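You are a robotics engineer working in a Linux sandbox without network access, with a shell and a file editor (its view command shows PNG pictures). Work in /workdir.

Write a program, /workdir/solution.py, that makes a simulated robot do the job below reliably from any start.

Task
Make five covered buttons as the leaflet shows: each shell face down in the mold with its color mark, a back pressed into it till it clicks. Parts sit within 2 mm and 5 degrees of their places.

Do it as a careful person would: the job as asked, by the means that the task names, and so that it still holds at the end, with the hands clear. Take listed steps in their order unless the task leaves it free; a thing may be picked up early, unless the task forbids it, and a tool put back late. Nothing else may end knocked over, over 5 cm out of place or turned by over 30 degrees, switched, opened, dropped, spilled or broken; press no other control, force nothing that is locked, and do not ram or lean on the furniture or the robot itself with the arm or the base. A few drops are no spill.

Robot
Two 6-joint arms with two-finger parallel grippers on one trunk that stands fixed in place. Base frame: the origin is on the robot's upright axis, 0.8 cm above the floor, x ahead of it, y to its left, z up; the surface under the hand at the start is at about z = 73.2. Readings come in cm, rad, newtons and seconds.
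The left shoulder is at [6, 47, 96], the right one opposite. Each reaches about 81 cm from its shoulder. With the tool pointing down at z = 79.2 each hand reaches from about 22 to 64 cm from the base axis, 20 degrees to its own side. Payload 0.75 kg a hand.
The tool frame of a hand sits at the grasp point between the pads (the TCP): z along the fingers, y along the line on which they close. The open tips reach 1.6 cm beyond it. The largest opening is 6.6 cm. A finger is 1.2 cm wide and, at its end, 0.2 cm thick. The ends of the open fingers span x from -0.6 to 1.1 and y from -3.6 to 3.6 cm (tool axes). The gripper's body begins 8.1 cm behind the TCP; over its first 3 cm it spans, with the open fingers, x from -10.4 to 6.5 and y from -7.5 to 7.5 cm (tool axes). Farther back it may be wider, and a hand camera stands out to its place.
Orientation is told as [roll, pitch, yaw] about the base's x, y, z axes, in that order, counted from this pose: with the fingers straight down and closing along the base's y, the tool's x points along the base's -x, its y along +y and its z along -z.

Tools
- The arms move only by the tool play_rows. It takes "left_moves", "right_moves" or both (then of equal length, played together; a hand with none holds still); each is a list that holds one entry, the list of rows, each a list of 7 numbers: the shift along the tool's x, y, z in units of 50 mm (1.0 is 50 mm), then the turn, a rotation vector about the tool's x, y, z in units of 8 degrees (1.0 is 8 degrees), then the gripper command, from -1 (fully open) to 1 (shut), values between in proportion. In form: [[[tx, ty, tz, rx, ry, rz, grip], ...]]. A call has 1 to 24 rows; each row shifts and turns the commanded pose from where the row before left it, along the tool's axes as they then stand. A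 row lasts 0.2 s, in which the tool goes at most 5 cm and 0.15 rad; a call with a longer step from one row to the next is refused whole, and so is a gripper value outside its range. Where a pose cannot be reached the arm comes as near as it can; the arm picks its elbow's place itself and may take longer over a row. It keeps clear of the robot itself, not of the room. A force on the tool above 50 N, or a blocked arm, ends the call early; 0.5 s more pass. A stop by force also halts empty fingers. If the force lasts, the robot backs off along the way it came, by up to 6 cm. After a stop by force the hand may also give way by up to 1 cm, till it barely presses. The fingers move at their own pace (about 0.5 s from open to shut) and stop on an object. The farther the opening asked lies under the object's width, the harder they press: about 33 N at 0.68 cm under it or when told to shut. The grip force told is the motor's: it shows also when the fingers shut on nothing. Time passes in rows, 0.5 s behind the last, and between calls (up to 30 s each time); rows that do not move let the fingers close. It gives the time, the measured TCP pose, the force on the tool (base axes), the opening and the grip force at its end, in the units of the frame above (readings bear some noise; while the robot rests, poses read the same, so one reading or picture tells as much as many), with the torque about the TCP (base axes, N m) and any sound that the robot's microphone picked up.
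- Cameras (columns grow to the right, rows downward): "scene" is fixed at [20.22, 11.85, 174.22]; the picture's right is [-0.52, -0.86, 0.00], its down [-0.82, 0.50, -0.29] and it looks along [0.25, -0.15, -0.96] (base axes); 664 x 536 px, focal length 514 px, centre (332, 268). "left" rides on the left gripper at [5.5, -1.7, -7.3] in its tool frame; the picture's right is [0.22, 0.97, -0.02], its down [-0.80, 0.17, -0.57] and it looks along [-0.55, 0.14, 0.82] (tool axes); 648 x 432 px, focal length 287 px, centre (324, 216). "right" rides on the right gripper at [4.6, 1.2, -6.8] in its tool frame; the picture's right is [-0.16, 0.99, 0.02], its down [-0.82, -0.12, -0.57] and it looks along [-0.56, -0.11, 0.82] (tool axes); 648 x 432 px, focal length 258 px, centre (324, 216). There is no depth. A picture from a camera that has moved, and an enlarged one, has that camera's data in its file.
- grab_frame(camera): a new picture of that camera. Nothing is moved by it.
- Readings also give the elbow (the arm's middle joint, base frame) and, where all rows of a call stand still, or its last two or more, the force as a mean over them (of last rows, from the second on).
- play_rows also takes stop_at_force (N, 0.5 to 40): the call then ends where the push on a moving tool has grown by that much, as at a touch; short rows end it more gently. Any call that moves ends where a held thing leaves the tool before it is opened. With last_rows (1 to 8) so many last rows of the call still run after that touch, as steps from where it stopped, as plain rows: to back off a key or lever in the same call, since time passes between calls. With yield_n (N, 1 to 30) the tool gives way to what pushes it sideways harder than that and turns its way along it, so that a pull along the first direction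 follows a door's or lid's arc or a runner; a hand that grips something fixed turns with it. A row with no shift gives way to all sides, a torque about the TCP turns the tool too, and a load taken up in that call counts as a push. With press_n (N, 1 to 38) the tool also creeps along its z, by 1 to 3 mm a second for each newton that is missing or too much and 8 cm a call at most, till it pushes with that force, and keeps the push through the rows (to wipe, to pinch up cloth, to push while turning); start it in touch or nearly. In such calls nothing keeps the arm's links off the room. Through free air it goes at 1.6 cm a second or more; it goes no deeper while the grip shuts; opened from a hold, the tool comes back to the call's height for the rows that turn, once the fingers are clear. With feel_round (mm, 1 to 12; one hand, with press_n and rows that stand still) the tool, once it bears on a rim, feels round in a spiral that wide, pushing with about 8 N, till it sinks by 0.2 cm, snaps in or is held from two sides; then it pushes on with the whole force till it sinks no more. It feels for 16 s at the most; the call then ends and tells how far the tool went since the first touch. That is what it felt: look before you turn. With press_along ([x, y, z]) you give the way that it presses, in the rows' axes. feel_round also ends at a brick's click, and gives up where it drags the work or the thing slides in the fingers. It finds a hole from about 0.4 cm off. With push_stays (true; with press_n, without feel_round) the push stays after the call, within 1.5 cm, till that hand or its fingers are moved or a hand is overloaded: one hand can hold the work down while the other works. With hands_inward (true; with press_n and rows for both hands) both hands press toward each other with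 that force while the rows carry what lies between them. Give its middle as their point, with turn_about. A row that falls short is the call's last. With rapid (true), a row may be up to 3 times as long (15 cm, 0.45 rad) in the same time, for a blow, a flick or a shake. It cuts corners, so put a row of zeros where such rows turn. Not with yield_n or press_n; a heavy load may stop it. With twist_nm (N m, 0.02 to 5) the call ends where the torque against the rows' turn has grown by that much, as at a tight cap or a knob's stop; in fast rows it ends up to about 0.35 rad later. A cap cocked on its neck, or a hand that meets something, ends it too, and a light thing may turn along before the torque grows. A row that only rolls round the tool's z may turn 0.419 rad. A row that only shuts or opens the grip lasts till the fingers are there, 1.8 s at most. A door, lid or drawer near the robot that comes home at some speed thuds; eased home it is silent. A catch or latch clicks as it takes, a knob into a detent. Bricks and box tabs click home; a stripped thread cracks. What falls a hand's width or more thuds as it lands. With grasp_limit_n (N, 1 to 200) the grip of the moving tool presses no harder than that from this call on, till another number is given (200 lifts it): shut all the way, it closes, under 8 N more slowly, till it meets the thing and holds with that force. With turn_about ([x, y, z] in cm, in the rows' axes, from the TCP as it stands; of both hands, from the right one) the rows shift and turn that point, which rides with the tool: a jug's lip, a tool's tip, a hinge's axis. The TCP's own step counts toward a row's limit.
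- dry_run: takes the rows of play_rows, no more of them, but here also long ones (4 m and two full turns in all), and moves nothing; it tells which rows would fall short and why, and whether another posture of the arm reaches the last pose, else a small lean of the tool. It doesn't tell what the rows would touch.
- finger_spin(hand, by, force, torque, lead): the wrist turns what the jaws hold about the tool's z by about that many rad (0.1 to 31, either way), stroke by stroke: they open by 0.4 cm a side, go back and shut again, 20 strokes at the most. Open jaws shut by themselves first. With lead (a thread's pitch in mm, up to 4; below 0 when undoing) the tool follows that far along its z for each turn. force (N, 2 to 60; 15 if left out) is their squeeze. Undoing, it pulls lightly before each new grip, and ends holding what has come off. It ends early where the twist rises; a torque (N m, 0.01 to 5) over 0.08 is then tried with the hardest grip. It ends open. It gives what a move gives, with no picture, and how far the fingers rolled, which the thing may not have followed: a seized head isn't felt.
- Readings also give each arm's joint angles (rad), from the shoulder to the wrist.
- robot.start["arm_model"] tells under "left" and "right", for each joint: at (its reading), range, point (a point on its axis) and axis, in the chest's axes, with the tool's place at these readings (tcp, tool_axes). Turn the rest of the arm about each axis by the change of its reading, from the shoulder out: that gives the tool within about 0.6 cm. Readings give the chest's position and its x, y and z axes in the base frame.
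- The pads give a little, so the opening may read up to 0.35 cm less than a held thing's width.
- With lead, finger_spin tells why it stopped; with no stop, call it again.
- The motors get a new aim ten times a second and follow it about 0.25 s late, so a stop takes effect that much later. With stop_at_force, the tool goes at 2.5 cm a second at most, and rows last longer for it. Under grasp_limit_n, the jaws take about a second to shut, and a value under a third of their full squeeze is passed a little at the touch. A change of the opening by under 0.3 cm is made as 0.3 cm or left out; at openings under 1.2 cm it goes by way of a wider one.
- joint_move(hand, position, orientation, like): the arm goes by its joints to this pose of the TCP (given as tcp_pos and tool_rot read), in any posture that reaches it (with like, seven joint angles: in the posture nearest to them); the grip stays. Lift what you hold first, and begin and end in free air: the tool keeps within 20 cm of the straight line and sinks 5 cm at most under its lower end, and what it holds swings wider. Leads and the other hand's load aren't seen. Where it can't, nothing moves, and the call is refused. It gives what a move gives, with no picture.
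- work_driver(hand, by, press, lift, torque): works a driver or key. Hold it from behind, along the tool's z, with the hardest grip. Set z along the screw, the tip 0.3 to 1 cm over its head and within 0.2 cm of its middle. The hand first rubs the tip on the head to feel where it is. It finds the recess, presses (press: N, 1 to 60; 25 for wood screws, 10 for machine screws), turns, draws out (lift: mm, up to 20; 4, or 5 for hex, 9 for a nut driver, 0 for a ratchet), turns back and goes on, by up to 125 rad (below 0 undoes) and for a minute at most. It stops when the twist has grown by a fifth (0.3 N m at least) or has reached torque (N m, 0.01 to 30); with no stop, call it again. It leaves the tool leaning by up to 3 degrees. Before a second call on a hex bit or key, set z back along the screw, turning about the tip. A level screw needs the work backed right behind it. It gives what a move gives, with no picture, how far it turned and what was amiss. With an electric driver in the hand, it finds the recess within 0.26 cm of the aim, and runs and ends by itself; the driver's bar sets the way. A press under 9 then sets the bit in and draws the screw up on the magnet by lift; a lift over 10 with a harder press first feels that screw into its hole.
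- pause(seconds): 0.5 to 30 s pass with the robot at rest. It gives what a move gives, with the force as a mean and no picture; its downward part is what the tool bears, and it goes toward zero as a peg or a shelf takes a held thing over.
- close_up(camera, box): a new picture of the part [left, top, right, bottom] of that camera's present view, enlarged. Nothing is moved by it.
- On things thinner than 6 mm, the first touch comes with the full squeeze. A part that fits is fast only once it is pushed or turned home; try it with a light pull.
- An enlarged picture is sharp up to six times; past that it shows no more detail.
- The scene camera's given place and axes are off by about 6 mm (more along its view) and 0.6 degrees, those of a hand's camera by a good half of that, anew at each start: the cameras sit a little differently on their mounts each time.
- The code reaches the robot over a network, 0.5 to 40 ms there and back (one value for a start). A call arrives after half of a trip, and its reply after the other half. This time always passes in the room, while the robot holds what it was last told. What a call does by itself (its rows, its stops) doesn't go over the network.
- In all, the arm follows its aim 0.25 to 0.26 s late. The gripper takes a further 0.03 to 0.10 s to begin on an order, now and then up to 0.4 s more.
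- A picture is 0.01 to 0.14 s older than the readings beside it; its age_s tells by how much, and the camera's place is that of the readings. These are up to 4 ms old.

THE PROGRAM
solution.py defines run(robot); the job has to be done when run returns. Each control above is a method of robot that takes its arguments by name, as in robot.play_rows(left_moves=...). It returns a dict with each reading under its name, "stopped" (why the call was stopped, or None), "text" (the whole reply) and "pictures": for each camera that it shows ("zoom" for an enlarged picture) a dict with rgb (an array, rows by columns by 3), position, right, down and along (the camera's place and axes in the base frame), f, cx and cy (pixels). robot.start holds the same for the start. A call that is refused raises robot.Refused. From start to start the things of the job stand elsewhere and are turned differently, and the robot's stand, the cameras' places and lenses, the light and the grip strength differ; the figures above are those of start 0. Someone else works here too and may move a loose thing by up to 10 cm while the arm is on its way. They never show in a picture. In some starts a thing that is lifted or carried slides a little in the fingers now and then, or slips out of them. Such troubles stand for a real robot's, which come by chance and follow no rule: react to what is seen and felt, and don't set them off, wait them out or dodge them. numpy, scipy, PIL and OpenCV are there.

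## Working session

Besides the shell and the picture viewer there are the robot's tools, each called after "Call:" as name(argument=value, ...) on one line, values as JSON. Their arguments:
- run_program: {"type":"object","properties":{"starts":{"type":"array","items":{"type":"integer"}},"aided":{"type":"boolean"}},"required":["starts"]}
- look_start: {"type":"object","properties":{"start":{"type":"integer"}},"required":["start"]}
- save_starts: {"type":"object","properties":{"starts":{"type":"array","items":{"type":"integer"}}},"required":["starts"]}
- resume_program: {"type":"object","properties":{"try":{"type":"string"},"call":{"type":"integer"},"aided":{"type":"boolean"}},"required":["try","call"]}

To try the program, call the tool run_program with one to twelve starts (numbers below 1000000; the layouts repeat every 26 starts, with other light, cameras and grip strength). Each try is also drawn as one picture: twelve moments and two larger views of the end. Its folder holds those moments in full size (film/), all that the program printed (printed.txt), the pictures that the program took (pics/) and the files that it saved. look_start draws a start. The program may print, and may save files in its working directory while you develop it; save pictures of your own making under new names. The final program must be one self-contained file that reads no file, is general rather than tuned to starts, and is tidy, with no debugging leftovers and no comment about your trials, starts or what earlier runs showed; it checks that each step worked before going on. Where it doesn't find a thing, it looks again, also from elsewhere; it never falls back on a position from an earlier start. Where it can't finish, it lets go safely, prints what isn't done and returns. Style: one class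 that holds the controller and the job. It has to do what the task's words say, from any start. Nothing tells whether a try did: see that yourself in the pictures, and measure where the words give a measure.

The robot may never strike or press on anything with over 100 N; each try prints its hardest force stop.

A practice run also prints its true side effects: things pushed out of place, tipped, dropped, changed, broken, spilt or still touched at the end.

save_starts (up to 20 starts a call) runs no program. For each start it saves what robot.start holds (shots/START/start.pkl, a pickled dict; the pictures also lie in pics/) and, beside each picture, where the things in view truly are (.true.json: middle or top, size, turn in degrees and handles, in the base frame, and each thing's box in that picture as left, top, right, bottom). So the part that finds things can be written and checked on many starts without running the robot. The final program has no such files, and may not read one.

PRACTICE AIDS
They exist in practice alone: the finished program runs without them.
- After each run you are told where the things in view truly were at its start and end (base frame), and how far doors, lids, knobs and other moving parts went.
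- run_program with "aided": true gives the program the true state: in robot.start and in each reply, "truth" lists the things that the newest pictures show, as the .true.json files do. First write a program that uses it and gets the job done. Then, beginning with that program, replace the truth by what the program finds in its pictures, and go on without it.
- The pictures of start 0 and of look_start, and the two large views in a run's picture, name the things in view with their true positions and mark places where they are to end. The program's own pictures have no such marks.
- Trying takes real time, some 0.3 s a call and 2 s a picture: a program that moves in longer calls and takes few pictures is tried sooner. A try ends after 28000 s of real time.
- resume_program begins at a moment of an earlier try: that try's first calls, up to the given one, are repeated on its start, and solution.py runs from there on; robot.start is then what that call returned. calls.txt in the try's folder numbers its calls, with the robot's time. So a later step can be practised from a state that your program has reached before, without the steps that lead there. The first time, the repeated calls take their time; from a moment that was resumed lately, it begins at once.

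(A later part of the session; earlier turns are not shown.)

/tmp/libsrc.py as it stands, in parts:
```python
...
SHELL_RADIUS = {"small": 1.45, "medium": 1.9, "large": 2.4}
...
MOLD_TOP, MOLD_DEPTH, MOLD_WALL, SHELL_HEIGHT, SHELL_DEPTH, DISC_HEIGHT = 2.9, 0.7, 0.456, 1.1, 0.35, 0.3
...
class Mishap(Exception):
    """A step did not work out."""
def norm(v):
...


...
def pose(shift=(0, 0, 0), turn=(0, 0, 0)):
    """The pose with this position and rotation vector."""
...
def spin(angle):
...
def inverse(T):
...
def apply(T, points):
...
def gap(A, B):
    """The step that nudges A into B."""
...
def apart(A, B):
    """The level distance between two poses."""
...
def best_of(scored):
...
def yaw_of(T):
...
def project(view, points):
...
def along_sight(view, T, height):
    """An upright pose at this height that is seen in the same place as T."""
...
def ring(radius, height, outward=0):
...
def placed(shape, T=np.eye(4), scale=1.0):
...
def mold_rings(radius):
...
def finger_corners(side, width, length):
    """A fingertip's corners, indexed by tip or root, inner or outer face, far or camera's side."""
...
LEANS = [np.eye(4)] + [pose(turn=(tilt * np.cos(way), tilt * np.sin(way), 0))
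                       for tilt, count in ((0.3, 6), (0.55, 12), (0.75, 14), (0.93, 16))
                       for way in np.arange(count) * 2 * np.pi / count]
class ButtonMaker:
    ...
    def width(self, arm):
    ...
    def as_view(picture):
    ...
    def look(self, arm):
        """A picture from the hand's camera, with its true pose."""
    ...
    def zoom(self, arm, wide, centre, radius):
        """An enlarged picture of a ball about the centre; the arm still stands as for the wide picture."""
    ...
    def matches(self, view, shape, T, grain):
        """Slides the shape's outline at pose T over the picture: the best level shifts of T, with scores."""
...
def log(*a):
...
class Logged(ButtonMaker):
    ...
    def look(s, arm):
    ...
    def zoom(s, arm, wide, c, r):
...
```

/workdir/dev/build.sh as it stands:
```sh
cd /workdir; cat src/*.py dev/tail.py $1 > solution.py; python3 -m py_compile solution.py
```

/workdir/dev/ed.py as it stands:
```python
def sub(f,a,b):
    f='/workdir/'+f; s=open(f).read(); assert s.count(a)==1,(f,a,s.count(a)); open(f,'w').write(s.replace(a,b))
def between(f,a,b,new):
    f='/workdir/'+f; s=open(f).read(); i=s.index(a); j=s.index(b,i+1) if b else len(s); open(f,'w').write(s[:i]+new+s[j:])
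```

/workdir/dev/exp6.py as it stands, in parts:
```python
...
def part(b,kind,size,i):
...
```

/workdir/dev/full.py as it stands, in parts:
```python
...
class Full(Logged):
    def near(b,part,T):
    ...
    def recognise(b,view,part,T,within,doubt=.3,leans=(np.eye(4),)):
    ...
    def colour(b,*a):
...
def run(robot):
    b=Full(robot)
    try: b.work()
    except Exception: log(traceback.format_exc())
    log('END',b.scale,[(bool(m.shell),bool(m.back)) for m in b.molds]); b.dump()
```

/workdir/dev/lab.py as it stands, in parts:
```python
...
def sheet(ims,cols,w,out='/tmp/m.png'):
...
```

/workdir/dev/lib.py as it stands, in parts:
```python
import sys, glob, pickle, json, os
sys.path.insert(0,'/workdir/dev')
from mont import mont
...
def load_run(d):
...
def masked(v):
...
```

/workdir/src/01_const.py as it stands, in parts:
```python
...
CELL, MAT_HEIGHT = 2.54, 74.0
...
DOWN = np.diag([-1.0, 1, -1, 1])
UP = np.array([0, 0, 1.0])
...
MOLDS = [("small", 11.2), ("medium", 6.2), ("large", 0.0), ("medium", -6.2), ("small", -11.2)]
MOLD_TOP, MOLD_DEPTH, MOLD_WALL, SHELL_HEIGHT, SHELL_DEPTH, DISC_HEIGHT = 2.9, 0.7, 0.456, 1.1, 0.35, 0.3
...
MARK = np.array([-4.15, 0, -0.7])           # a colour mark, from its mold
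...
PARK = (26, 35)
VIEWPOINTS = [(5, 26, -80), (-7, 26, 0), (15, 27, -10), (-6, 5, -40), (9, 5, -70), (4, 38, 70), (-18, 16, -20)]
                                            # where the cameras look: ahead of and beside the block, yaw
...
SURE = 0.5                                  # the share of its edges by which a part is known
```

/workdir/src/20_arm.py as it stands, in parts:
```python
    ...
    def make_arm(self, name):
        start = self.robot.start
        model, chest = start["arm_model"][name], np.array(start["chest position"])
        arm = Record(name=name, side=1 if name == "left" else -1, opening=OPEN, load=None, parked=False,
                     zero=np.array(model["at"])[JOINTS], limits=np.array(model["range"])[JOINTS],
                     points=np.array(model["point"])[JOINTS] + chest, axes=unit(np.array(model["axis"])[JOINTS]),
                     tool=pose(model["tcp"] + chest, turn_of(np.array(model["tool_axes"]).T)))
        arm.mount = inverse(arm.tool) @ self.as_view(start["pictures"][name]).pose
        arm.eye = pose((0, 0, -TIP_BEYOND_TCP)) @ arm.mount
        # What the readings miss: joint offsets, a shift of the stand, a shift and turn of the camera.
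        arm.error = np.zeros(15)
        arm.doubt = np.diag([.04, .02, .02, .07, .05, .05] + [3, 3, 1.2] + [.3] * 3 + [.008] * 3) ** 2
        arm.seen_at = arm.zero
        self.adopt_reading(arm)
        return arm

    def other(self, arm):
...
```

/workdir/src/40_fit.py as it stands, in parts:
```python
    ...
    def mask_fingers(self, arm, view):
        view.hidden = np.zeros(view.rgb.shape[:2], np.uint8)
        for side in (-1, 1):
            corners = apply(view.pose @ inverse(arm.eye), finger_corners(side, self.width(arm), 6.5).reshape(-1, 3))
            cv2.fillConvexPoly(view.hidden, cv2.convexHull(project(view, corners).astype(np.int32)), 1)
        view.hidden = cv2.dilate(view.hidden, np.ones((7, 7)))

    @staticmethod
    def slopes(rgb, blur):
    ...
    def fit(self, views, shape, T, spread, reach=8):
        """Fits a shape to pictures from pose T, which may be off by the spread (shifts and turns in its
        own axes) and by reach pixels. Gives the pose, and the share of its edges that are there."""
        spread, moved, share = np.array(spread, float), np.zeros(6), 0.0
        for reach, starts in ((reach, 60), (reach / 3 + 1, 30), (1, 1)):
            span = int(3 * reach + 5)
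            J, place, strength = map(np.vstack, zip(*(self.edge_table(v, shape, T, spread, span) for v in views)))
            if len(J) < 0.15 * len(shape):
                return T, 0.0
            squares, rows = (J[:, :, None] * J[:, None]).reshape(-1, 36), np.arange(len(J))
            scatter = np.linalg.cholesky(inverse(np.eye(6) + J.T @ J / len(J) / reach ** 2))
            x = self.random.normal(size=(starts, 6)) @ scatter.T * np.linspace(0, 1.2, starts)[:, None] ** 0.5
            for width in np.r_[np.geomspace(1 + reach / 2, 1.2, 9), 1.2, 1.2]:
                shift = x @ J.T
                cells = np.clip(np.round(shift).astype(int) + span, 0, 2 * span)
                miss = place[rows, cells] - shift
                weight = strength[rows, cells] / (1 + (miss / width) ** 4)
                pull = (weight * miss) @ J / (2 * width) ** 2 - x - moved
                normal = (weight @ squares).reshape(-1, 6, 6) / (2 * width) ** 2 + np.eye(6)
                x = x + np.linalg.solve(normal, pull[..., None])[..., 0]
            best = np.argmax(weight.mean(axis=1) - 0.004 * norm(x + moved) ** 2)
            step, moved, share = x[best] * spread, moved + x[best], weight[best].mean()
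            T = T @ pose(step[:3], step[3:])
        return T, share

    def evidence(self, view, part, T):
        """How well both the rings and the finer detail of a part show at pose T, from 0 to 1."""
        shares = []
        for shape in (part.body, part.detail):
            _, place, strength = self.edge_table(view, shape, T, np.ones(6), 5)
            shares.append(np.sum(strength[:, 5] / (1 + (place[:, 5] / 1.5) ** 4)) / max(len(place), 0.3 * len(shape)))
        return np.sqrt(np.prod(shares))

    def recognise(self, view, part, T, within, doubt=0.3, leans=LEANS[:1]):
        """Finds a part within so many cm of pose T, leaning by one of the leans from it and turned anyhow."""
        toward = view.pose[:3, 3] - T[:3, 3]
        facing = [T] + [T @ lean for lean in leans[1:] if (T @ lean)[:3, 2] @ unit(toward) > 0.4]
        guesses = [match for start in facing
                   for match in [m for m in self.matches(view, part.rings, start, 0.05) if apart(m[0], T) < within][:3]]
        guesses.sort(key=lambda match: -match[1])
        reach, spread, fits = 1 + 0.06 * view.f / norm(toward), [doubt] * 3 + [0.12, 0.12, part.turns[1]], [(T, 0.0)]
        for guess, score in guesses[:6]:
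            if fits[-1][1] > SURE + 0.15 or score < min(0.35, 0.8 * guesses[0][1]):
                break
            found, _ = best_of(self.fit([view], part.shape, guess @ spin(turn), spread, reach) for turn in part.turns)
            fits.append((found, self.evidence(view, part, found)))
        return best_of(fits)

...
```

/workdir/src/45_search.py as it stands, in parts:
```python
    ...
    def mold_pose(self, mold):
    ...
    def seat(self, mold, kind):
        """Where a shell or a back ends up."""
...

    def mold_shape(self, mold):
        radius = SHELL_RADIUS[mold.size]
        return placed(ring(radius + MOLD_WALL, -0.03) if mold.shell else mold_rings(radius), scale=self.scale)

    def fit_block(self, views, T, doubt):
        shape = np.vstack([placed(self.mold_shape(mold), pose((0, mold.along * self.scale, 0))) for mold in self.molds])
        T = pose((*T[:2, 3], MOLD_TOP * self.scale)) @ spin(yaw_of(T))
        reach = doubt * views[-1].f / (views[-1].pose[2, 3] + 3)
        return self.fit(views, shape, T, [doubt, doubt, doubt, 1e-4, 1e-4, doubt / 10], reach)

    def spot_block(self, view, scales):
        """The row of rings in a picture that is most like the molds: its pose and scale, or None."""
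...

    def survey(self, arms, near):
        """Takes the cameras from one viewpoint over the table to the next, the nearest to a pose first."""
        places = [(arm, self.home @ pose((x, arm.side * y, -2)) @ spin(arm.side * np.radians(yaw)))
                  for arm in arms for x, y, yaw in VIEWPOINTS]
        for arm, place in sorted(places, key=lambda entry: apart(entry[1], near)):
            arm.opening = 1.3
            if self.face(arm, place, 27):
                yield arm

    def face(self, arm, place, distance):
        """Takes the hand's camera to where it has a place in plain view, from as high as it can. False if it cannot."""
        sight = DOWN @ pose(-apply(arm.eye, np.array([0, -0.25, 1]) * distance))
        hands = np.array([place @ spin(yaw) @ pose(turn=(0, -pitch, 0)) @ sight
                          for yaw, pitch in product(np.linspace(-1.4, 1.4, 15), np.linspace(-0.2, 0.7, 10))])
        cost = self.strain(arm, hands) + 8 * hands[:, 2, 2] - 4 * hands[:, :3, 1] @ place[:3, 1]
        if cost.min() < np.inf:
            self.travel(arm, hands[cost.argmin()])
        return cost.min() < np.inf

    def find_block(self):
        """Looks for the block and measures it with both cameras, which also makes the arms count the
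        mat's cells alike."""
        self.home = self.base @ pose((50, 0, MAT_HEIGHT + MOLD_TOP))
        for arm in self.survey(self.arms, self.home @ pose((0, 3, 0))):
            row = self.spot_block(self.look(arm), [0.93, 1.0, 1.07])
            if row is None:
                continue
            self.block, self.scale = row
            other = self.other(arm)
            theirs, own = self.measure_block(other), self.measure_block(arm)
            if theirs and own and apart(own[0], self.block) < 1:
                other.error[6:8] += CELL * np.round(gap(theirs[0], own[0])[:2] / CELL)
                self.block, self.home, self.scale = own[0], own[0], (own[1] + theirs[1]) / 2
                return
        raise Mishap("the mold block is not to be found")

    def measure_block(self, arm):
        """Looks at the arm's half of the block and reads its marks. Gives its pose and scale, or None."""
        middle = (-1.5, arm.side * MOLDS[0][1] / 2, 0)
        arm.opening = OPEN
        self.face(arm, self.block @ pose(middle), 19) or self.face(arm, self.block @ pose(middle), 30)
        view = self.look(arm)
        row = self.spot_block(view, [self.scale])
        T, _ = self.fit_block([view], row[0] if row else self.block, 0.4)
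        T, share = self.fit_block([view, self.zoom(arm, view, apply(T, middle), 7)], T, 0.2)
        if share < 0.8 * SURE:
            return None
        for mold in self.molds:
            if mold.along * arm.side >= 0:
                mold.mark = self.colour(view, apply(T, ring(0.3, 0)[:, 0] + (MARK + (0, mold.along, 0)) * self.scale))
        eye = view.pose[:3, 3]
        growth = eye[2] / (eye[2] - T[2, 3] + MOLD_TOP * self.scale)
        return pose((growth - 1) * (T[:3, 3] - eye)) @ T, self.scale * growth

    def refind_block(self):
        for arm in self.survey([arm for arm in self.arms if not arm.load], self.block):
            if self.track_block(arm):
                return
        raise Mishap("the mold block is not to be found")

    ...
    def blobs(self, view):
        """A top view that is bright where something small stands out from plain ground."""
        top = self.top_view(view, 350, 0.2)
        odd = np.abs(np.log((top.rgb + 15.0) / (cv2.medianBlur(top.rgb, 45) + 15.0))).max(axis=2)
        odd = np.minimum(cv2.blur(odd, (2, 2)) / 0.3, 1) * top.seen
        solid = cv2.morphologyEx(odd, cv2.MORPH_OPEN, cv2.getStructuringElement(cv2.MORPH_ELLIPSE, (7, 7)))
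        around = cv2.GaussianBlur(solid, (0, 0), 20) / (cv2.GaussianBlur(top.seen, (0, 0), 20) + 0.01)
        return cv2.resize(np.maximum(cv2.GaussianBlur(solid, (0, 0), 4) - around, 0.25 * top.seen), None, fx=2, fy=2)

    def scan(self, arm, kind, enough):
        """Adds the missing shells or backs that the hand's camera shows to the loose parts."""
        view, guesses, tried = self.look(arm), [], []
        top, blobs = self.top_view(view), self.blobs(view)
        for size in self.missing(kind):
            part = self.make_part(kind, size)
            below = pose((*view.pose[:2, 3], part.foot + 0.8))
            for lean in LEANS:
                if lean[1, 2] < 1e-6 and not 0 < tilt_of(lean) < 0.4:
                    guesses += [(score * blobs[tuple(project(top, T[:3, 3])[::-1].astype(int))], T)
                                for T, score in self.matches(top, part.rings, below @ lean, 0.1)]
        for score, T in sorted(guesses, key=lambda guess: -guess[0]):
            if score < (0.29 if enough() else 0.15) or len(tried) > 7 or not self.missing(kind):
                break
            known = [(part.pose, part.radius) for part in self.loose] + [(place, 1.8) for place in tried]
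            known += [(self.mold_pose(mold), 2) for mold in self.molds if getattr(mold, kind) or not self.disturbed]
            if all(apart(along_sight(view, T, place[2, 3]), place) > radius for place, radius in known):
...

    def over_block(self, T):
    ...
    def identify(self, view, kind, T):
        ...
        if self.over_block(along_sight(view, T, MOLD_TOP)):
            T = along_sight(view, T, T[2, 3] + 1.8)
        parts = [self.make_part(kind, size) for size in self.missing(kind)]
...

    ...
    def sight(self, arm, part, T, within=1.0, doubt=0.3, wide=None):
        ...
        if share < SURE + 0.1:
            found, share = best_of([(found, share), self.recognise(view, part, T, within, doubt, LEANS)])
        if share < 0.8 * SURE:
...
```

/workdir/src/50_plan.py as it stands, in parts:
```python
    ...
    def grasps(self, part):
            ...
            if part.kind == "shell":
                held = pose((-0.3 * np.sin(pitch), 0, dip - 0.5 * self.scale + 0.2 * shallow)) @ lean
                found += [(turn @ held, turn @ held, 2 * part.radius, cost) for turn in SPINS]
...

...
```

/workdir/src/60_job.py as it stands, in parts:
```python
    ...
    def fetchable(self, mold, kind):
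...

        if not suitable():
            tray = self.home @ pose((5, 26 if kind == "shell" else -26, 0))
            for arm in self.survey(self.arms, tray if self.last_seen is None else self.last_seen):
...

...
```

View /tmp/m.png

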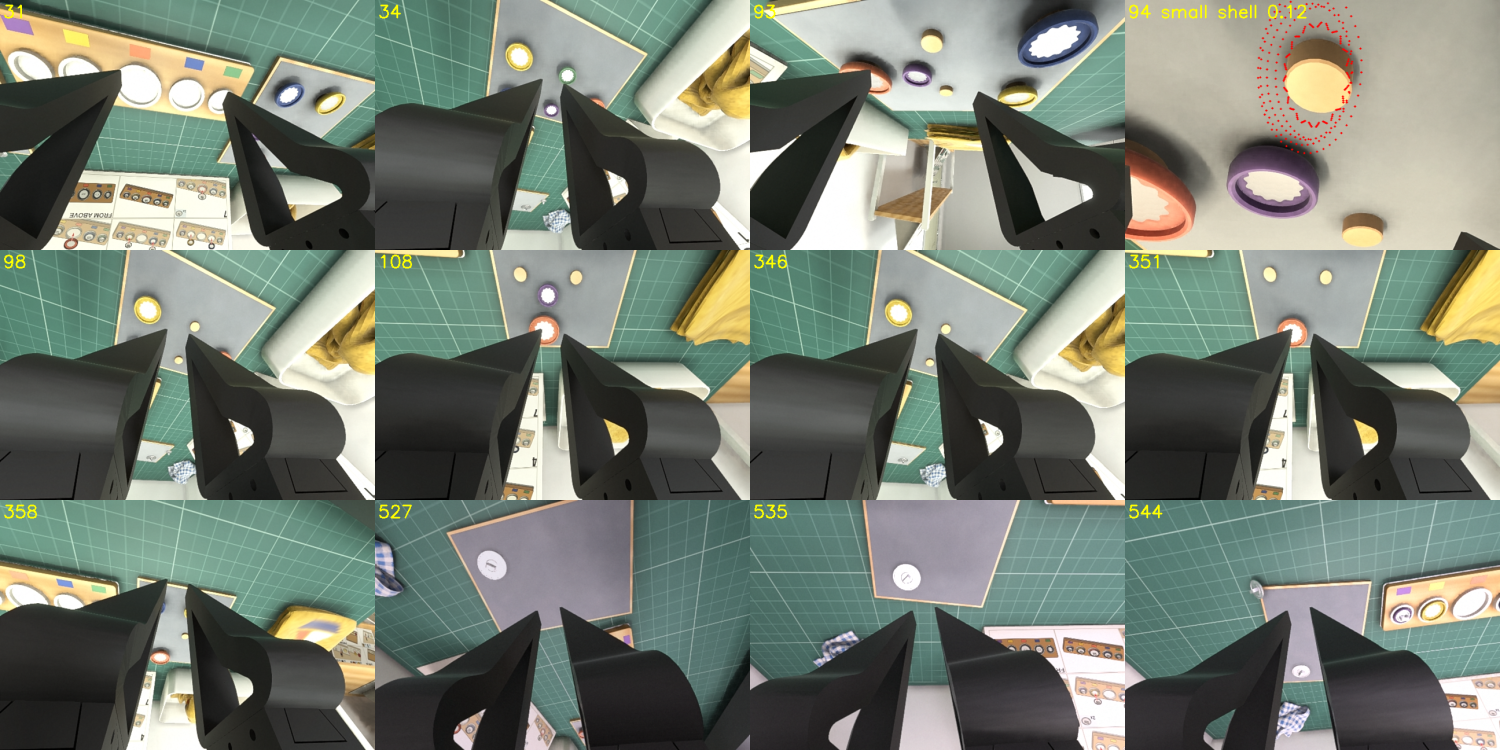

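```bash
cd /workdir/dev && cat > /tmp/e.py <<'E'
import sys; sys.path.insert(0,'/workdir/dev')
from ed import *
between('src/01_const.py','VIEWPOINTS =','DETOUR','''TRAY = (-3, 26)                             # ahead of and beside the block: where parts are looked for first
VIEWPOINTS = [(11, 27, 0), (2, 31, -80), (-4, 22, 0), (-4, 4, -30), (8, 5, -70), (3, 35, 70), (-15, 15, -20),
              (19, 30, 0)]                  # and where else, with the camera's yaw
''')
sub('src/20_arm.py','''        arm.mount = inverse(arm.tool) @ self.as_view(start["pictures"][name]).pose
''','''        view = self.as_view(start["pictures"][name])
        arm.mount, arm.half_view = inverse(arm.tool) @ view.pose, np.arctan(view.centre[1] / view.f)
''')
between('src/45_search.py','    def survey','        hands = np.array','''    def survey(self, arms, near):
        """Takes the cameras from one viewpoint over the table to the next, the nearest to a pose first."""
        nearest = min(arms, key=lambda arm: apart(self.base @ pose(arm.points[1]), near))
        places = [(nearest, pose(near[:3, 3]) @ spin(yaw_of(self.home)))]
        places += [(arm, self.home @ pose((x, arm.side * y, 0)) @ spin(arm.side * np.radians(yaw)))
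                   for arm in arms for x, y, yaw in VIEWPOINTS]
        for arm, place in sorted(places, key=lambda entry: apart(entry[1], near)):
            if self.face(arm, place @ pose((-4, 0, 1.5 - place[2, 3])), 26):
                yield arm

    def face(self, arm, place, distance):
        """Takes the hand's camera to where it shows a place clear of the fingers. False if it cannot."""
        sight = DOWN @ pose(-apply(arm.eye @ pose(turn=(arm.half_view - 0.2, 0, 0)), distance * UP))
''')
between('src/45_search.py','            theirs, own =','        raise Mishap("the mold block','''            theirs, own = self.measure_block(other), self.measure_block(arm)
            if theirs is not None and own is not None and apart(own, self.block) < 1 and abs(theirs[2, 3] / own[2, 3] - 1) < 0.01:
                other.error[6:8] += CELL * np.round(gap(theirs, own)[:2] / CELL)
                self.block, self.home, self.scale = own, own, (theirs[2, 3] + own[2, 3]) / 2 / MOLD_TOP
                return
''')
between('src/45_search.py','    def measure_block','    def refind_block','''    def measure_block(self, arm):
        """Looks at the arm's half of the block, for the things' scale and the marks. Gives its pose, or None."""
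        middle = (-1.5, arm.side * MOLDS[0][1] / 2, 0)
        self.face(arm, self.block @ pose(middle), 23)
        view = self.look(arm)
        T = (self.spot_block(view, [self.scale]) or [self.block])[0]
        close, eye = self.zoom(arm, view, apply(T, middle), 7), view.pose[:3, 3]
        for views, doubt in (([view], 0.5), ([view], 0.3), ([view, close], 0.2), ([view, close], 0.1)):
            T, share = best_of(self.fit_block(views, T, doubt) for _ in range(3))
            growth = eye[2] / (eye[2] - T[2, 3] + MOLD_TOP * self.scale)
            T, self.scale = pose((growth - 1) * (T[:3, 3] - eye)) @ T, self.scale * growth
        for mold in self.molds:
            if mold.along * arm.side >= 0:
                mold.mark = self.colour(view, apply(T, ring(0.3, 0)[:, 0] + (MARK + (0, mold.along, 0)) * self.scale))
        return T if share > 0.8 * SURE else None

''')
sub('src/45_search.py','np.maximum(cv2.GaussianBlur(solid, (0, 0), 4) - around, 0.25 * top.seen)','cv2.GaussianBlur(solid, (0, 0), 4) - around')
between('src/45_search.py','                    guesses += [(score * blobs','        for score, T in sorted','''                    for T, score in self.matches(top, part.rings, below @ lean, 0.1):
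                        cell = tuple(project(top, T[:3, 3])[::-1].astype(int))
                        stray = self.disturbed and self.over_block(along_sight(view, T, MOLD_TOP))
                        guesses.append((score * (0.45 * top.seen[cell] if stray else blobs[cell]), pose(T[:3, 3])))
''')
sub('src/45_search.py','part.foot + 0.8))','2.3 if kind == "shell" else 1.0))')
sub('src/45_search.py','T[2, 3] + 1.8)','3.3 if kind == "shell" else 2.8)')
sub('src/50_plan.py','-0.3 * np.sin(pitch)','0.55 * np.sin(pitch)')
sub('src/60_job.py','pose((5, 26 if kind == "shell" else -26, 0))','pose((TRAY[0], TRAY[1] * (1 if kind == "shell" else -1), 0))')
sub('dev/full.py',"log('END',b.scale,","log('END',f'{b.scale:.4f}',[t['size'] for t in robot.start.get('truth') or [] if t['name']=='mold block'],")
E
python3 /tmp/e.py; cd ..;  sed 's/<function.*//' runs/020_start55/log.txt | awk '/^take n=231/,/^complete n=294/' | cut -c1-150 | tr -s ' '; grep -A14 "^press_back" runs/020_start55/log.txt | grep -E "held|settle" | tr -s ' '
```

```text
take n=231 t=309 cpu=112 small back mold11.2
 route 231 small back mold11.2 -> plan(right 9.4 w1.3 pitch35 skew0 z0.48 rest=True)
 rec v235 small back 1 ([ 63.67 -26.17 1.35] yaw -75.1 tilt 0.6 0.82) true [ 63.28 -26.31] d2.3 yaw -75 tilt 0
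 settle 238 1 [0.04 0. 0.01] Fz 4.10
 settle 244 6 [ 0. -0.02 -0.08] Fz -3.10
 grip 245 1.17 32.60
set_down n=245 t=339 cpu=115 right .
 look 249 right sure True [ 0.13 -0.06 -0.22] [-0.39 -0.2 -0.06]
 rec v250 small back 1 ([29.23 -4.57 2.62] yaw 89.7 tilt 1.1 0.73) true [28.97 -4.7 ] d2.3 yaw -91 tilt 1
 held [ 0.01 -0.01 -0.06] [ 0.49 1.07 -0.18]
 settle 253 2 [-0. 0.05 0.07] Fz 4.00
 grip 254 2.28 0.10
 rec v258 small back 1 ([28.69 -4.4 0.41] yaw 88.9 tilt 0.1 0.86) true [28.39 -4.52] d2.3 yaw -91 tilt 0
take n=258 t=351 cpu=116 small back mold11.2
 route 258 small back mold11.2 -> plan(left 1.1 w0.5 pitch5 skew0 z0.28 rest=False)
 look 263 left sure True [ 0.07 0.09 -0.12] [ 0.03 -0.17 0.11]
 rec v264 small back 1 ([28.8 -4.33 0.52] yaw 89.2 tilt 0.2 0.79) true [28.39 -4.52] d2.3 yaw -91 tilt 0
 settle 266 0 [0. 0.11 0.15] Fz 3.90
 settle 268 2 [-0.02 -0.05 -0. ] Fz 2.20
 grip 269 0.39 32.70
press_back n=269 t=364 cpu=117 left mold11.2
 look 272 left sure True [ 0.09 -0.16 0.14] [-0.42 -0.24 0.02]
 fit_block 272 (v272) 0.25 -> ([45.62 -2.34 3.05] yaw 0.2 tilt 0.0 0.61)
 fit_block 273 (v272 v273) 0.08 -> ([45.63 -2.35 3.02] yaw 0.2 tilt 0.0 0.64)
 fit_block 273 (v273) 0.08 -> ([45.62 -2.34 2.88] yaw 0.2 tilt 0.0 0.00)
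 rec v274 small back 1 ([45.8 8.67 6.81] yaw 90.5 tilt 2.0 0.53) true [45.48 8.4 ] d2.3 yaw -90 tilt 1
 rec v274 small back 49 ([45.8 8.68 6.85] yaw 90.7 tilt 5.1 0.55) true [45.48 8.4 ] d2.3 yaw -90 tilt 1
 held [-0.13 0.01 -0.07] [ 0.76 -4.38 -0.32]
 settle 278 2 [-0. 0.05 0.04] Fz 3.60
 settle 280 2 [ 0.02 -0.01 0.09] Fz 4.00
 press 281 [ 0.04 -0.11 0.26] [-4.9, 5.6, 7.9]
 press 282 [ 0.04 -0.11 0.24] [-6.2, 4.0, 10.6]
 press 283 [ 0.02 -0.12 0.2 ] [-3.1, 1.5, 15.7]
 press 284 [ 0.01 -0.13 0.17] [-4.8, 3.0, 21.7]
 press 285 [ 0.02 -0.09 0.08] [-9.1, 7.1, 23.1]
 !! call 286 None ['heard: snap']
 press 286 [-0.02 -0.03 -0.11] [-6.9, 5.5, 24.4]
 press 287 [-0.01 -0.03 -0.13] [0.3, 0.3, 27.6]
 press 288 [ 0. -0.03 -0.1 ] [-4.8, 3.2, 7.0]
 grip 289 1.47 0.00
 fit_block 292 (v292) 0.25 -> ([45.6 -2.35 3.06] yaw 0.1 tilt 0.0 0.59)
 rec v294 small back 1 ([45.63 8.74 3.49] yaw 90.3 tilt 0.2 0.75) true [45.3 8.52] d2.3 yaw -90 tilt 0
 SEATED small back mold11.2 [ 0.05 -0.05 0.09] yaw -89.8 tilt 0.0
complete n=294 t=385 cpu=120 mold-11.2 back
 held [-0.13 0.01 -0.07] [ 0.76 -4.38 -0.32]
 settle 278 2 [-0. 0.05 0.04] Fz 3.60
 settle 280 2 [ 0.02 -0.01 0.09] Fz 4.00
 held [0.03 0.08 0.07] [ 0.11 -0.31 -0.36]
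 settle 328 9 [ 0.03 -0.05 -0.07] Fz -4.70
 settle 330 2 [-0.02 0.05 0.02] Fz -2.20
 held [0. 0. 0.] [0. 0. 0.]
 settle 501 1 [ 0.02 -0.02 0.08] Fz 3.40
 settle 503 2 [ 0.05 0.01 -0.06] Fz -2.40
 held [-0.02 0.02 0.13] [-0.57 -2.7 -0.14]
 settle 567 3 [ 0.01 0.01 -0.09] Fz 3.00
 settle 569 2 [ 0.08 0.09 -0.05] Fz 4.70
 held [-0.05 0.07 0.04] [ 0.64 0.4 -0.44]
 settle 644 10 [0.04 0.09 0.03] Fz -3.20
 settle 646 2 [-0.07 0.02 0.08] Fz 2.70
```

```bash
cd /workdir/dev; grep -A9 "^press_back" ../runs/020_start55/log.txt | grep -E "rec" | tr -s ' ' | cut -c1-90; python3 v1.py ../runs/020_start55 272,273,274,$(grep -A9 "^press_back" ../runs/020_start55/log.txt | grep -oP "rec v\K\d+" | uniq | tail -4 | tr '\n' ',')294,264 3; sh build.sh dev/full.py
```

```text
 rec v274 small back 1 ([45.8 8.67 6.81] yaw 90.5 tilt 2.0 0.53) true [45.48 8.4 ] d2.3 ya
 rec v274 small back 49 ([45.8 8.68 6.85] yaw 90.7 tilt 5.1 0.55) true [45.48 8.4 ] d2.3 y
 rec v317 small back 1 ([ 45.48 -13.53 6.25] yaw -89.6 tilt 0.4 0.63) true [ 45.03 -13.54]
 rec v498 medium back 1 ([45.47 3.49 6.78] yaw 90.6 tilt 0.6 0.35) true [45.09 3.3 ] d3.2 
 rec v498 medium back 49 ([45.47 3.49 6.78] yaw 90.6 tilt 0.5 0.35) true [45.09 3.3 ] d3.2
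 rec v562 medium back 1 ([45.48 -8.65 6.09] yaw 90.6 tilt 2.2 0.65) true [45.08 -8.7 ] d3.
 rec v632 large back 1 ([45.58 -2.42 6.24] yaw 90.4 tilt 0.6 0.42) true [45.22 -2.46] d4.2
 rec v632 large back 49 ([45.58 -2.42 6.24] yaw 90.4 tilt 0.6 0.46) true [45.22 -2.46] d4.
```

View /tmp/m.png

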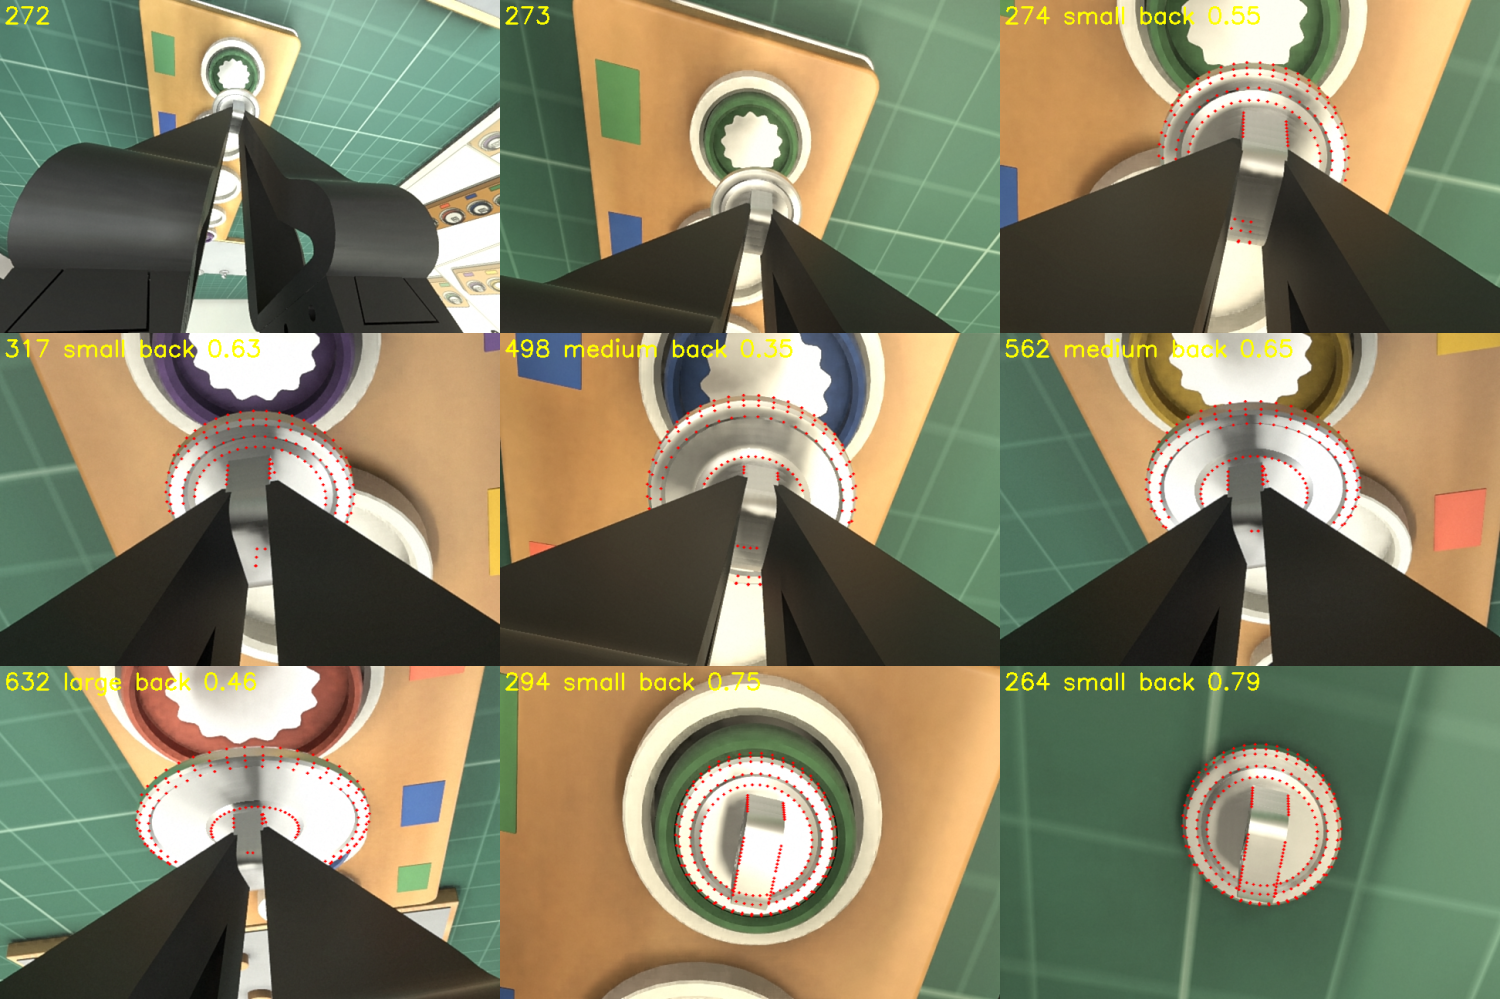

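```bash
cd /workdir/dev && cat > /tmp/e.py <<'E'
import sys; sys.path.insert(0,'/workdir/dev')
from ed import *
between('src/40_fit.py','        for side in (-1, 1):\n            corners','        view.hidden = cv2.dilate','''        for side in (-1, 1):
            knuckle = np.array(list(product((-3, 1.5), side * (self.width(arm) / 2 + np.array([0.7, 4.2])), (-5.8, -8))))
            for solid in (finger_corners(side, self.width(arm), 6.5).reshape(-1, 3), knuckle):
                corners = project(view, apply(view.pose @ inverse(arm.eye), solid))
                cv2.fillConvexPoly(view.hidden, cv2.convexHull(corners.astype(np.int32)), 1)
''')
sub('src/40_fit.py','if len(J) < 0.15 * len(shape):','if len(J) < 30:')
sub('src/40_fit.py','for shape in (part.body, part.detail):','for shape, fewest in ((part.body, 70), (part.detail, 14)):')
sub('src/40_fit.py','0.3 * len(shape)','fewest')
sub('src/40_fit.py','''        reach, spread, fits = 1 + 0.06 * view.f / norm(toward), [doubt] * 3 + [0.12, 0.12, part.turns[1]], [(T, 0.0)]''','''        spread = [doubt] * 3 + [0.12 if len(leans) > 1 else 0.03] * 2 + [part.turns[1]]
        reach, fits = 1 + 0.06 * view.f / norm(toward), [(T, 0.0)]''')
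sub('src/45_search.py','''            found, share = best_of([(found, share), self.recognise(view, part, T, within, doubt, LEANS)])''','''            leaning = self.recognise(view, part, T, within, doubt, LEANS)
            found, share = leaning if leaning[1] > share + 0.05 else (found, share)''')
between('src/45_search.py','    def mold_shape','    def fit_block','''    def mold_shape(self, mold):
        radius = SHELL_RADIUS[mold.size]
        if not mold.shell:
            return placed(mold_rings(radius), scale=self.scale)
        content = mold.back or mold.shell
        return np.vstack([placed(ring(radius + MOLD_WALL, -0.03), scale=self.scale),
                          placed(content.body, inverse(self.mold_pose(mold)) @ self.seat(mold, content.kind))])

''')
E
python3 /tmp/e.py; sh build.sh dev/full.py; cat > v4.py <<'E'
from lab import *
D,V=load_run('../runs/020_start55'); ims=[]
for n in (272,527,31,27):
    v=masked(V[n]); im=v.rgb.copy(); im[v.hidden>0,0]=140; ims.append(im)
sheet(ims,4,380)
E
python3 v4.py
```

```text
(no output)
```

View /tmp/m.png

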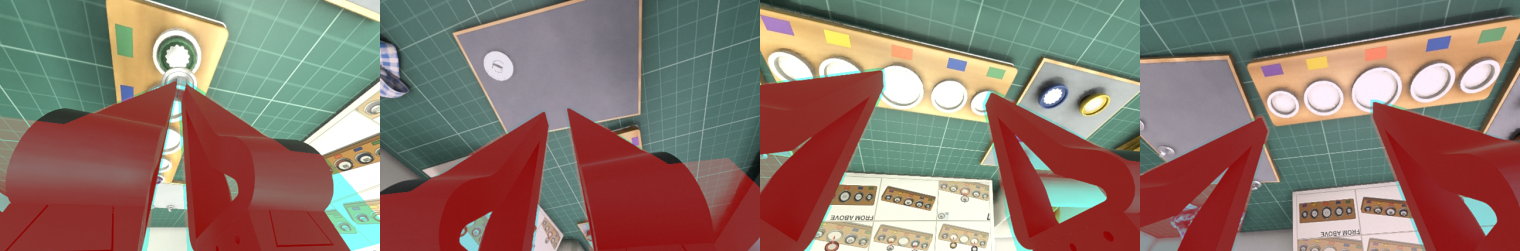

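Call:
run_program(starts=[52,59,68,75,76,47], aided=true)

```text
start 52: the program ran to its end; ended at 569 s after 538 calls; force stops 0; side effects: none; picture: runs/021_start52/film.png
truly, at the start (base frame, cm): mold block middle [45.6, 4.1, 74.6], turned -76.0 degrees; button shell middle [44.6, 33.1, 75.3], turned -76.0 degrees; button shell middle [38.3, 22.8, 75.3], turned -76.0 degrees; button shell middle [53.7, 30.1, 75.3], turned -76.0 degrees; button shell middle [36.3, 31.1, 75.3], turned -76.0 degrees; button shell middle [46.6, 24.8, 75.3], turned -76.0 degrees; small button back middle [65.1, -27.9, 74.8], turned -143.0 degrees; medium button back middle [62.0, -24.3, 74.8], turned -79.0 degrees; large button back middle [44.4, -16.2, 74.8], turned 115.0 degrees; medium button back middle [45.2, -28.8, 74.3], turned -116.0 degrees; small button back middle [54.5, -30.2, 74.8], turned -58.0 degrees; backs board middle [57.3, -20.3, 73.7], turned -76.0 degrees; shell board middle [44.6, 31.1, 74.0], turned -76.0 degrees
truly, at the end (base frame, cm): mold block middle [45.6, 4.1, 74.6], turned -76.0 degrees; button shell middle [43.7, 15.1, 75.9], turned -94.0 degrees; button shell middle [45.0, 10.2, 75.9], turned -94.0 degrees; button shell middle [46.3, 4.2, 75.9], turned -111.0 degrees; button shell middle [47.8, -1.8, 75.9], turned -15.0 degrees; button shell middle [49.0, -6.6, 75.9], turned -91.0 degrees; small button back middle [49.0, -6.6, 76.8], turned -77.0 degrees; medium button back middle [45.0, 10.2, 76.8], turned -75.0 degrees; large button back middle [46.3, 4.2, 76.8], turned -78.0 degrees; medium button back middle [47.8, -1.8, 76.8], turned 103.0 degrees; small button back middle [43.7, 15.1, 76.8], turned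 104.0 degrees; shell board middle [44.6, 31.1, 74.0], turned -76.0 degrees; folded yellow t-shirt middle [36.3, 59.0, 76.3], turned -75.0 degrees; folded yellow t-shirt middle [37.1, 59.6, 74.2], turned -78.0 degrees; backs board middle [57.3, -20.3, 73.7], turned -76.0 degrees

start 59: the program ran to its end; ended at 867 s after 615 calls; force stops 0; side effects: none; picture: runs/021_start59/film.png
truly, at the start (base frame, cm): mold block middle [54.1, 0.1, 74.6], turned -88.0 degrees; button shell middle [58.8, 28.7, 75.2], turned -88.0 degrees; button shell middle [50.7, 20.0, 75.2], turned -88.0 degrees; button shell middle [67.1, 24.0, 75.2], turned -88.0 degrees; button shell middle [50.4, 28.3, 75.2], turned -88.0 degrees; button shell middle [59.2, 20.4, 75.2], turned -88.0 degrees; small button back middle [55.9, -33.4, 74.8], turned -138.0 degrees; medium button back middle [74.9, -29.1, 73.8], turned -34.0 degrees; large button back middle [49.7, -36.0, 74.8], turned 167.0 degrees; medium button back middle [48.7, -27.3, 74.6], turned 101.0 degrees; small button back middle [46.7, -19.7, 73.8], turned -159.0 degrees; backs board middle [60.8, -26.2, 73.7], turned -88.0 degrees
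truly, at the end (base frame, cm): mold block middle [54.1, 0.1, 74.6], turned -87.0 degrees; button shell middle [54.4, 10.5, 75.8], turned -100.0 degrees; button shell middle [54.6, 5.9, 75.8], turned -116.0 degrees; button shell middle [67.1, 24.0, 75.2], turned -88.0 degrees; button shell middle [55.1, -5.6, 75.8], turned 152.0 degrees; button shell middle [55.4, -10.3, 75.8], turned -151.0 degrees; small button back middle [55.4, -10.3, 76.6], turned -88.0 degrees; medium button back middle [54.6, 5.9, 76.6], turned -88.0 degrees; large button back middle [49.7, -36.0, 74.8], turned 167.0 degrees; medium button back middle [29.0, 0.1, 73.8], turned -66.0 degrees; small button back middle [54.4, 10.5, 76.6], turned -88.0 degrees; shell board middle [58.5, 26.8, 73.9], turned -88.0 degrees; folded yellow t-shirt middle [55.7, 55.7, 76.3], turned -86.0 degrees; folded yellow t-shirt middle [56.7, 56.2, 74.2], turned -89.0 degrees; backs board middle [60.8, -26.1, 73.7], turned -88.0 degrees

start 68: the program ran to its end; ended at 879 s after 859 calls; force stops 1, the hardest at 50 N; side effects: cb back blue is still touched; picture: runs/021_start68/film.png
truly, at the start (base frame, cm): mold block middle [52.8, -0.6, 76.4], turned -93.0 degrees; button shell middle [60.2, 27.2, 77.1], turned -93.0 degrees; button shell middle [51.4, 19.9, 77.1], turned -93.0 degrees; button shell middle [67.9, 22.1, 77.1], turned -93.0 degrees; button shell middle [51.8, 27.7, 77.1], turned -93.0 degrees; button shell middle [59.8, 19.5, 77.1], turned -93.0 degrees; small button back middle [43.1, -24.0, 75.5], turned 172.0 degrees; medium button back middle [53.6, -37.6, 76.1], turned -79.0 degrees; large button back middle [65.2, -25.1, 76.5], turned -108.0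 degrees; medium button back middle [49.2, -21.2, 76.5], turned -83.0 degrees; small button back middle [62.6, -35.9, 76.5], turned -57.0 degrees; backs board middle [56.8, -27.4, 75.3], turned -93.0 degrees; shell board middle [59.7, 25.5, 75.7], turned -93.0 degrees
truly, at the end (base frame, cm): mold block middle [52.7, -0.6, 76.4], turned -93.0 degrees; button shell middle [54.2, 11.2, 77.7], turned -114.0 degrees; button shell middle [53.7, 5.2, 78.0], turned -97.0 degrees; button shell middle [67.9, 22.1, 77.1], turned -93.0 degrees; button shell middle [53.3, -7.2, 77.7], turned 150.0 degrees; button shell middle [52.9, -12.4, 77.7], turned -140.0 degrees; small button back middle [54.2, 11.2, 78.6], turned -99.0 degrees; medium button back middle [54.0, 5.8, 79.1], turned -93.0 degrees; large button back middle [65.3, -25.0, 76.5], turned -108.0 degrees; medium button back middle [55.0, 8.1, 78.7], turned -56.0 degrees; small button back middle [52.9, -12.4, 78.6], turned 86.0 degrees; shell board middle [59.7, 25.5, 75.7], turned -93.0 degrees; button leaflet middle [84.3, -0.3, 87.8], turned -95.0 degrees; backs board middle [56.9, -27.4, 75.3], turned -93.0 degrees

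start 75: the program ran to its end; ended at 475 s after 483 calls; force stops 0; side effects: none; picture: runs/021_start75/film.png
truly, at the start (base frame, cm): mold block middle [46.4, 3.1, 74.6], turned -90.0 degrees; button shell middle [52.2, 31.5, 75.4], turned -90.0 degrees; button shell middle [43.9, 23.0, 75.4], turned -90.0 degrees; button shell middle [60.2, 26.5, 75.4], turned -90.0 degrees; button shell middle [43.9, 31.5, 75.4], turned -90.0 degrees; button shell middle [52.3, 23.1, 75.4], turned -90.0 degrees; small button back middle [45.8, -29.9, 74.7], turned -57.0 degrees; medium button back middle [52.4, -17.6, 74.7], turned -65.0 degrees; large button back middle [60.9, -31.9, 74.7], turned 1.0 degrees; medium button back middle [42.2, -18.4, 74.7], turned -152.0 degrees; small button back middle [40.7, -33.6, 74.3], turned -143.0 degrees; backs board middle [52.0, -23.4, 73.5], turned -90.0 degrees
truly, at the end (base frame, cm): mold block middle [46.4, 3.1, 74.6], turned -90.0 degrees; button shell middle [47.2, 15.2, 76.0], turned -109.0 degrees; button shell middle [47.2, 9.8, 76.0], turned -106.0 degrees; button shell middle [47.2, 3.0, 76.0], turned -112.0 degrees; button shell middle [47.2, -3.6, 76.0], turned -12.0 degrees; button shell middle [47.2, -9.0, 76.0], turned -145.0 degrees; small button back middle [47.2, 15.2, 76.9], turned 91.0 degrees; medium button back middle [47.2, 9.8, 76.9], turned -91.0 degrees; large button back middle [47.2, 3.0, 76.9], turned 90.0 degrees; medium button back middle [47.2, -3.6, 76.9], turned -91.0 degrees; small button back middle [47.2, -9.0, 76.9], turned 90.0 degrees; shell board middle [51.9, 29.6, 73.9], turned -90.0 degrees; backs board middle [52.0, -23.4, 73.5], turned -90.0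 degrees

start 76: the program ran to its end; ended at 492 s after 487 calls; force stops 0; side effects: none; picture: runs/021_start76/film.png
truly, at the start (base frame, cm): mold block middle [45.8, -7.6, 75.5], turned -84.0 degrees; button shell middle [48.7, 21.1, 76.2], turned -84.0 degrees; button shell middle [41.5, 12.4, 76.2], turned -84.0 degrees; button shell middle [56.9, 17.2, 76.2], turned -84.0 degrees; button shell middle [40.7, 20.3, 76.2], turned -84.0 degrees; button shell middle [49.5, 13.3, 76.2], turned -84.0 degrees; small button back middle [55.3, -40.7, 75.6], turned 28.0 degrees; medium button back middle [64.6, -37.1, 75.6], turned 133.0 degrees; large button back middle [42.5, -42.1, 75.6], turned 90.0 degrees; medium button back middle [40.5, -31.7, 75.5], turned 149.0 degrees; small button back middle [39.7, -24.9, 75.3], turned 59.0 degrees; backs board middle [54.1, -33.4, 74.5], turned -84.0 degrees; shell board middle [48.5, 19.3, 74.8], turned -84.0 degrees
truly, at the end (base frame, cm): mold block middle [45.9, -7.6, 75.5], turned -84.0 degrees; button shell middle [45.5, 4.2, 76.9], turned -110.0 degrees; button shell middle [46.0, -1.1, 76.9], turned -101.0 degrees; button shell middle [46.6, -7.5, 76.9], turned -77.0 degrees; button shell middle [47.3, -14.0, 76.9], turned -127.0 degrees; button shell middle [47.8, -19.2, 76.9], turned -150.0 degrees; small button back middle [45.5, 4.2, 77.8], turned 95.0 degrees; medium button back middle [47.3, -14.0, 77.8], turned -81.0 degrees; large button back middle [46.6, -7.5, 77.8], turned 95.0 degrees; medium button back middle [46.0, -1.1, 77.8], turned 42.0 degrees; small button back middle [47.8, -19.2, 77.8], turned 95.0 degrees; folded yellow t-shirt middle [44.0, 48.0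, 77.1], turned -83.0 degrees; folded yellow t-shirt middle [44.9, 48.5, 75.0], turned -85.0 degrees; shell board middle [48.5, 19.3, 74.8], turned -84.0 degrees; backs board middle [54.1, -33.4, 74.5], turned -84.0 degrees

start 47: the program ran to its end; ended at 635 s after 604 calls; force stops 0; side effects: none; picture: runs/021_start47/film.png
truly, at the start (base frame, cm): mold block middle [55.6, -3.4, 76.3], turned -82.0 degrees; button shell middle [57.4, 25.5, 77.0], turned -82.0 degrees; button shell middle [50.8, 16.3, 77.0], turned -82.0 degrees; button shell middle [65.5, 21.7, 77.0], turned -82.0 degrees; button shell middle [49.6, 24.4, 77.0], turned -82.0 degrees; button shell middle [58.6, 17.4, 77.0], turned -82.0 degrees; small button back middle [55.8, -28.5, 76.4], turned -106.0 degrees; medium button back middle [72.7, -36.9, 76.4], turned 29.0 degrees; large button back middle [55.6, -36.1, 76.4], turned -67.0 degrees; medium button back middle [65.0, -38.6, 76.4], turned -81.0 degrees; small button back middle [56.0, -20.1, 76.4], turned 94.0 degrees; shell board middle [57.3, 23.7, 75.7], turned -82.0 degrees
truly, at the end (base frame, cm): mold block middle [55.5, -3.4, 76.3], turned -82.0 degrees; button shell middle [54.8, 7.2, 77.5], turned -88.0 degrees; button shell middle [55.5, 2.5, 77.5], turned -52.0 degrees; button shell middle [56.3, -3.4, 77.5], turned -65.0 degrees; button shell middle [57.0, -9.1, 77.5], turned -157.0 degrees; button shell middle [57.7, -13.8, 77.5], turned -140.0 degrees; small button back middle [54.8, 7.2, 78.3], turned -81.0 degrees; medium button back middle [55.5, 2.5, 78.3], turned -82.0 degrees; large button back middle [56.3, -3.4, 78.3], turned -66.0 degrees; medium button back middle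 [57.0, -9.1, 78.3], turned -83.0 degrees; small button back middle [57.7, -13.8, 78.3], turned 98.0 degrees; folded yellow t-shirt middle [51.7, 52.2, 78.0], turned -81.0 degrees; folded yellow t-shirt middle [52.7, 52.7, 75.9], turned -83.0 degrees; shell board middle [57.3, 23.7, 75.7], turned -82.0 degrees; backs board middle [66.1, -29.4, 75.4], turned -88.0 degrees
```

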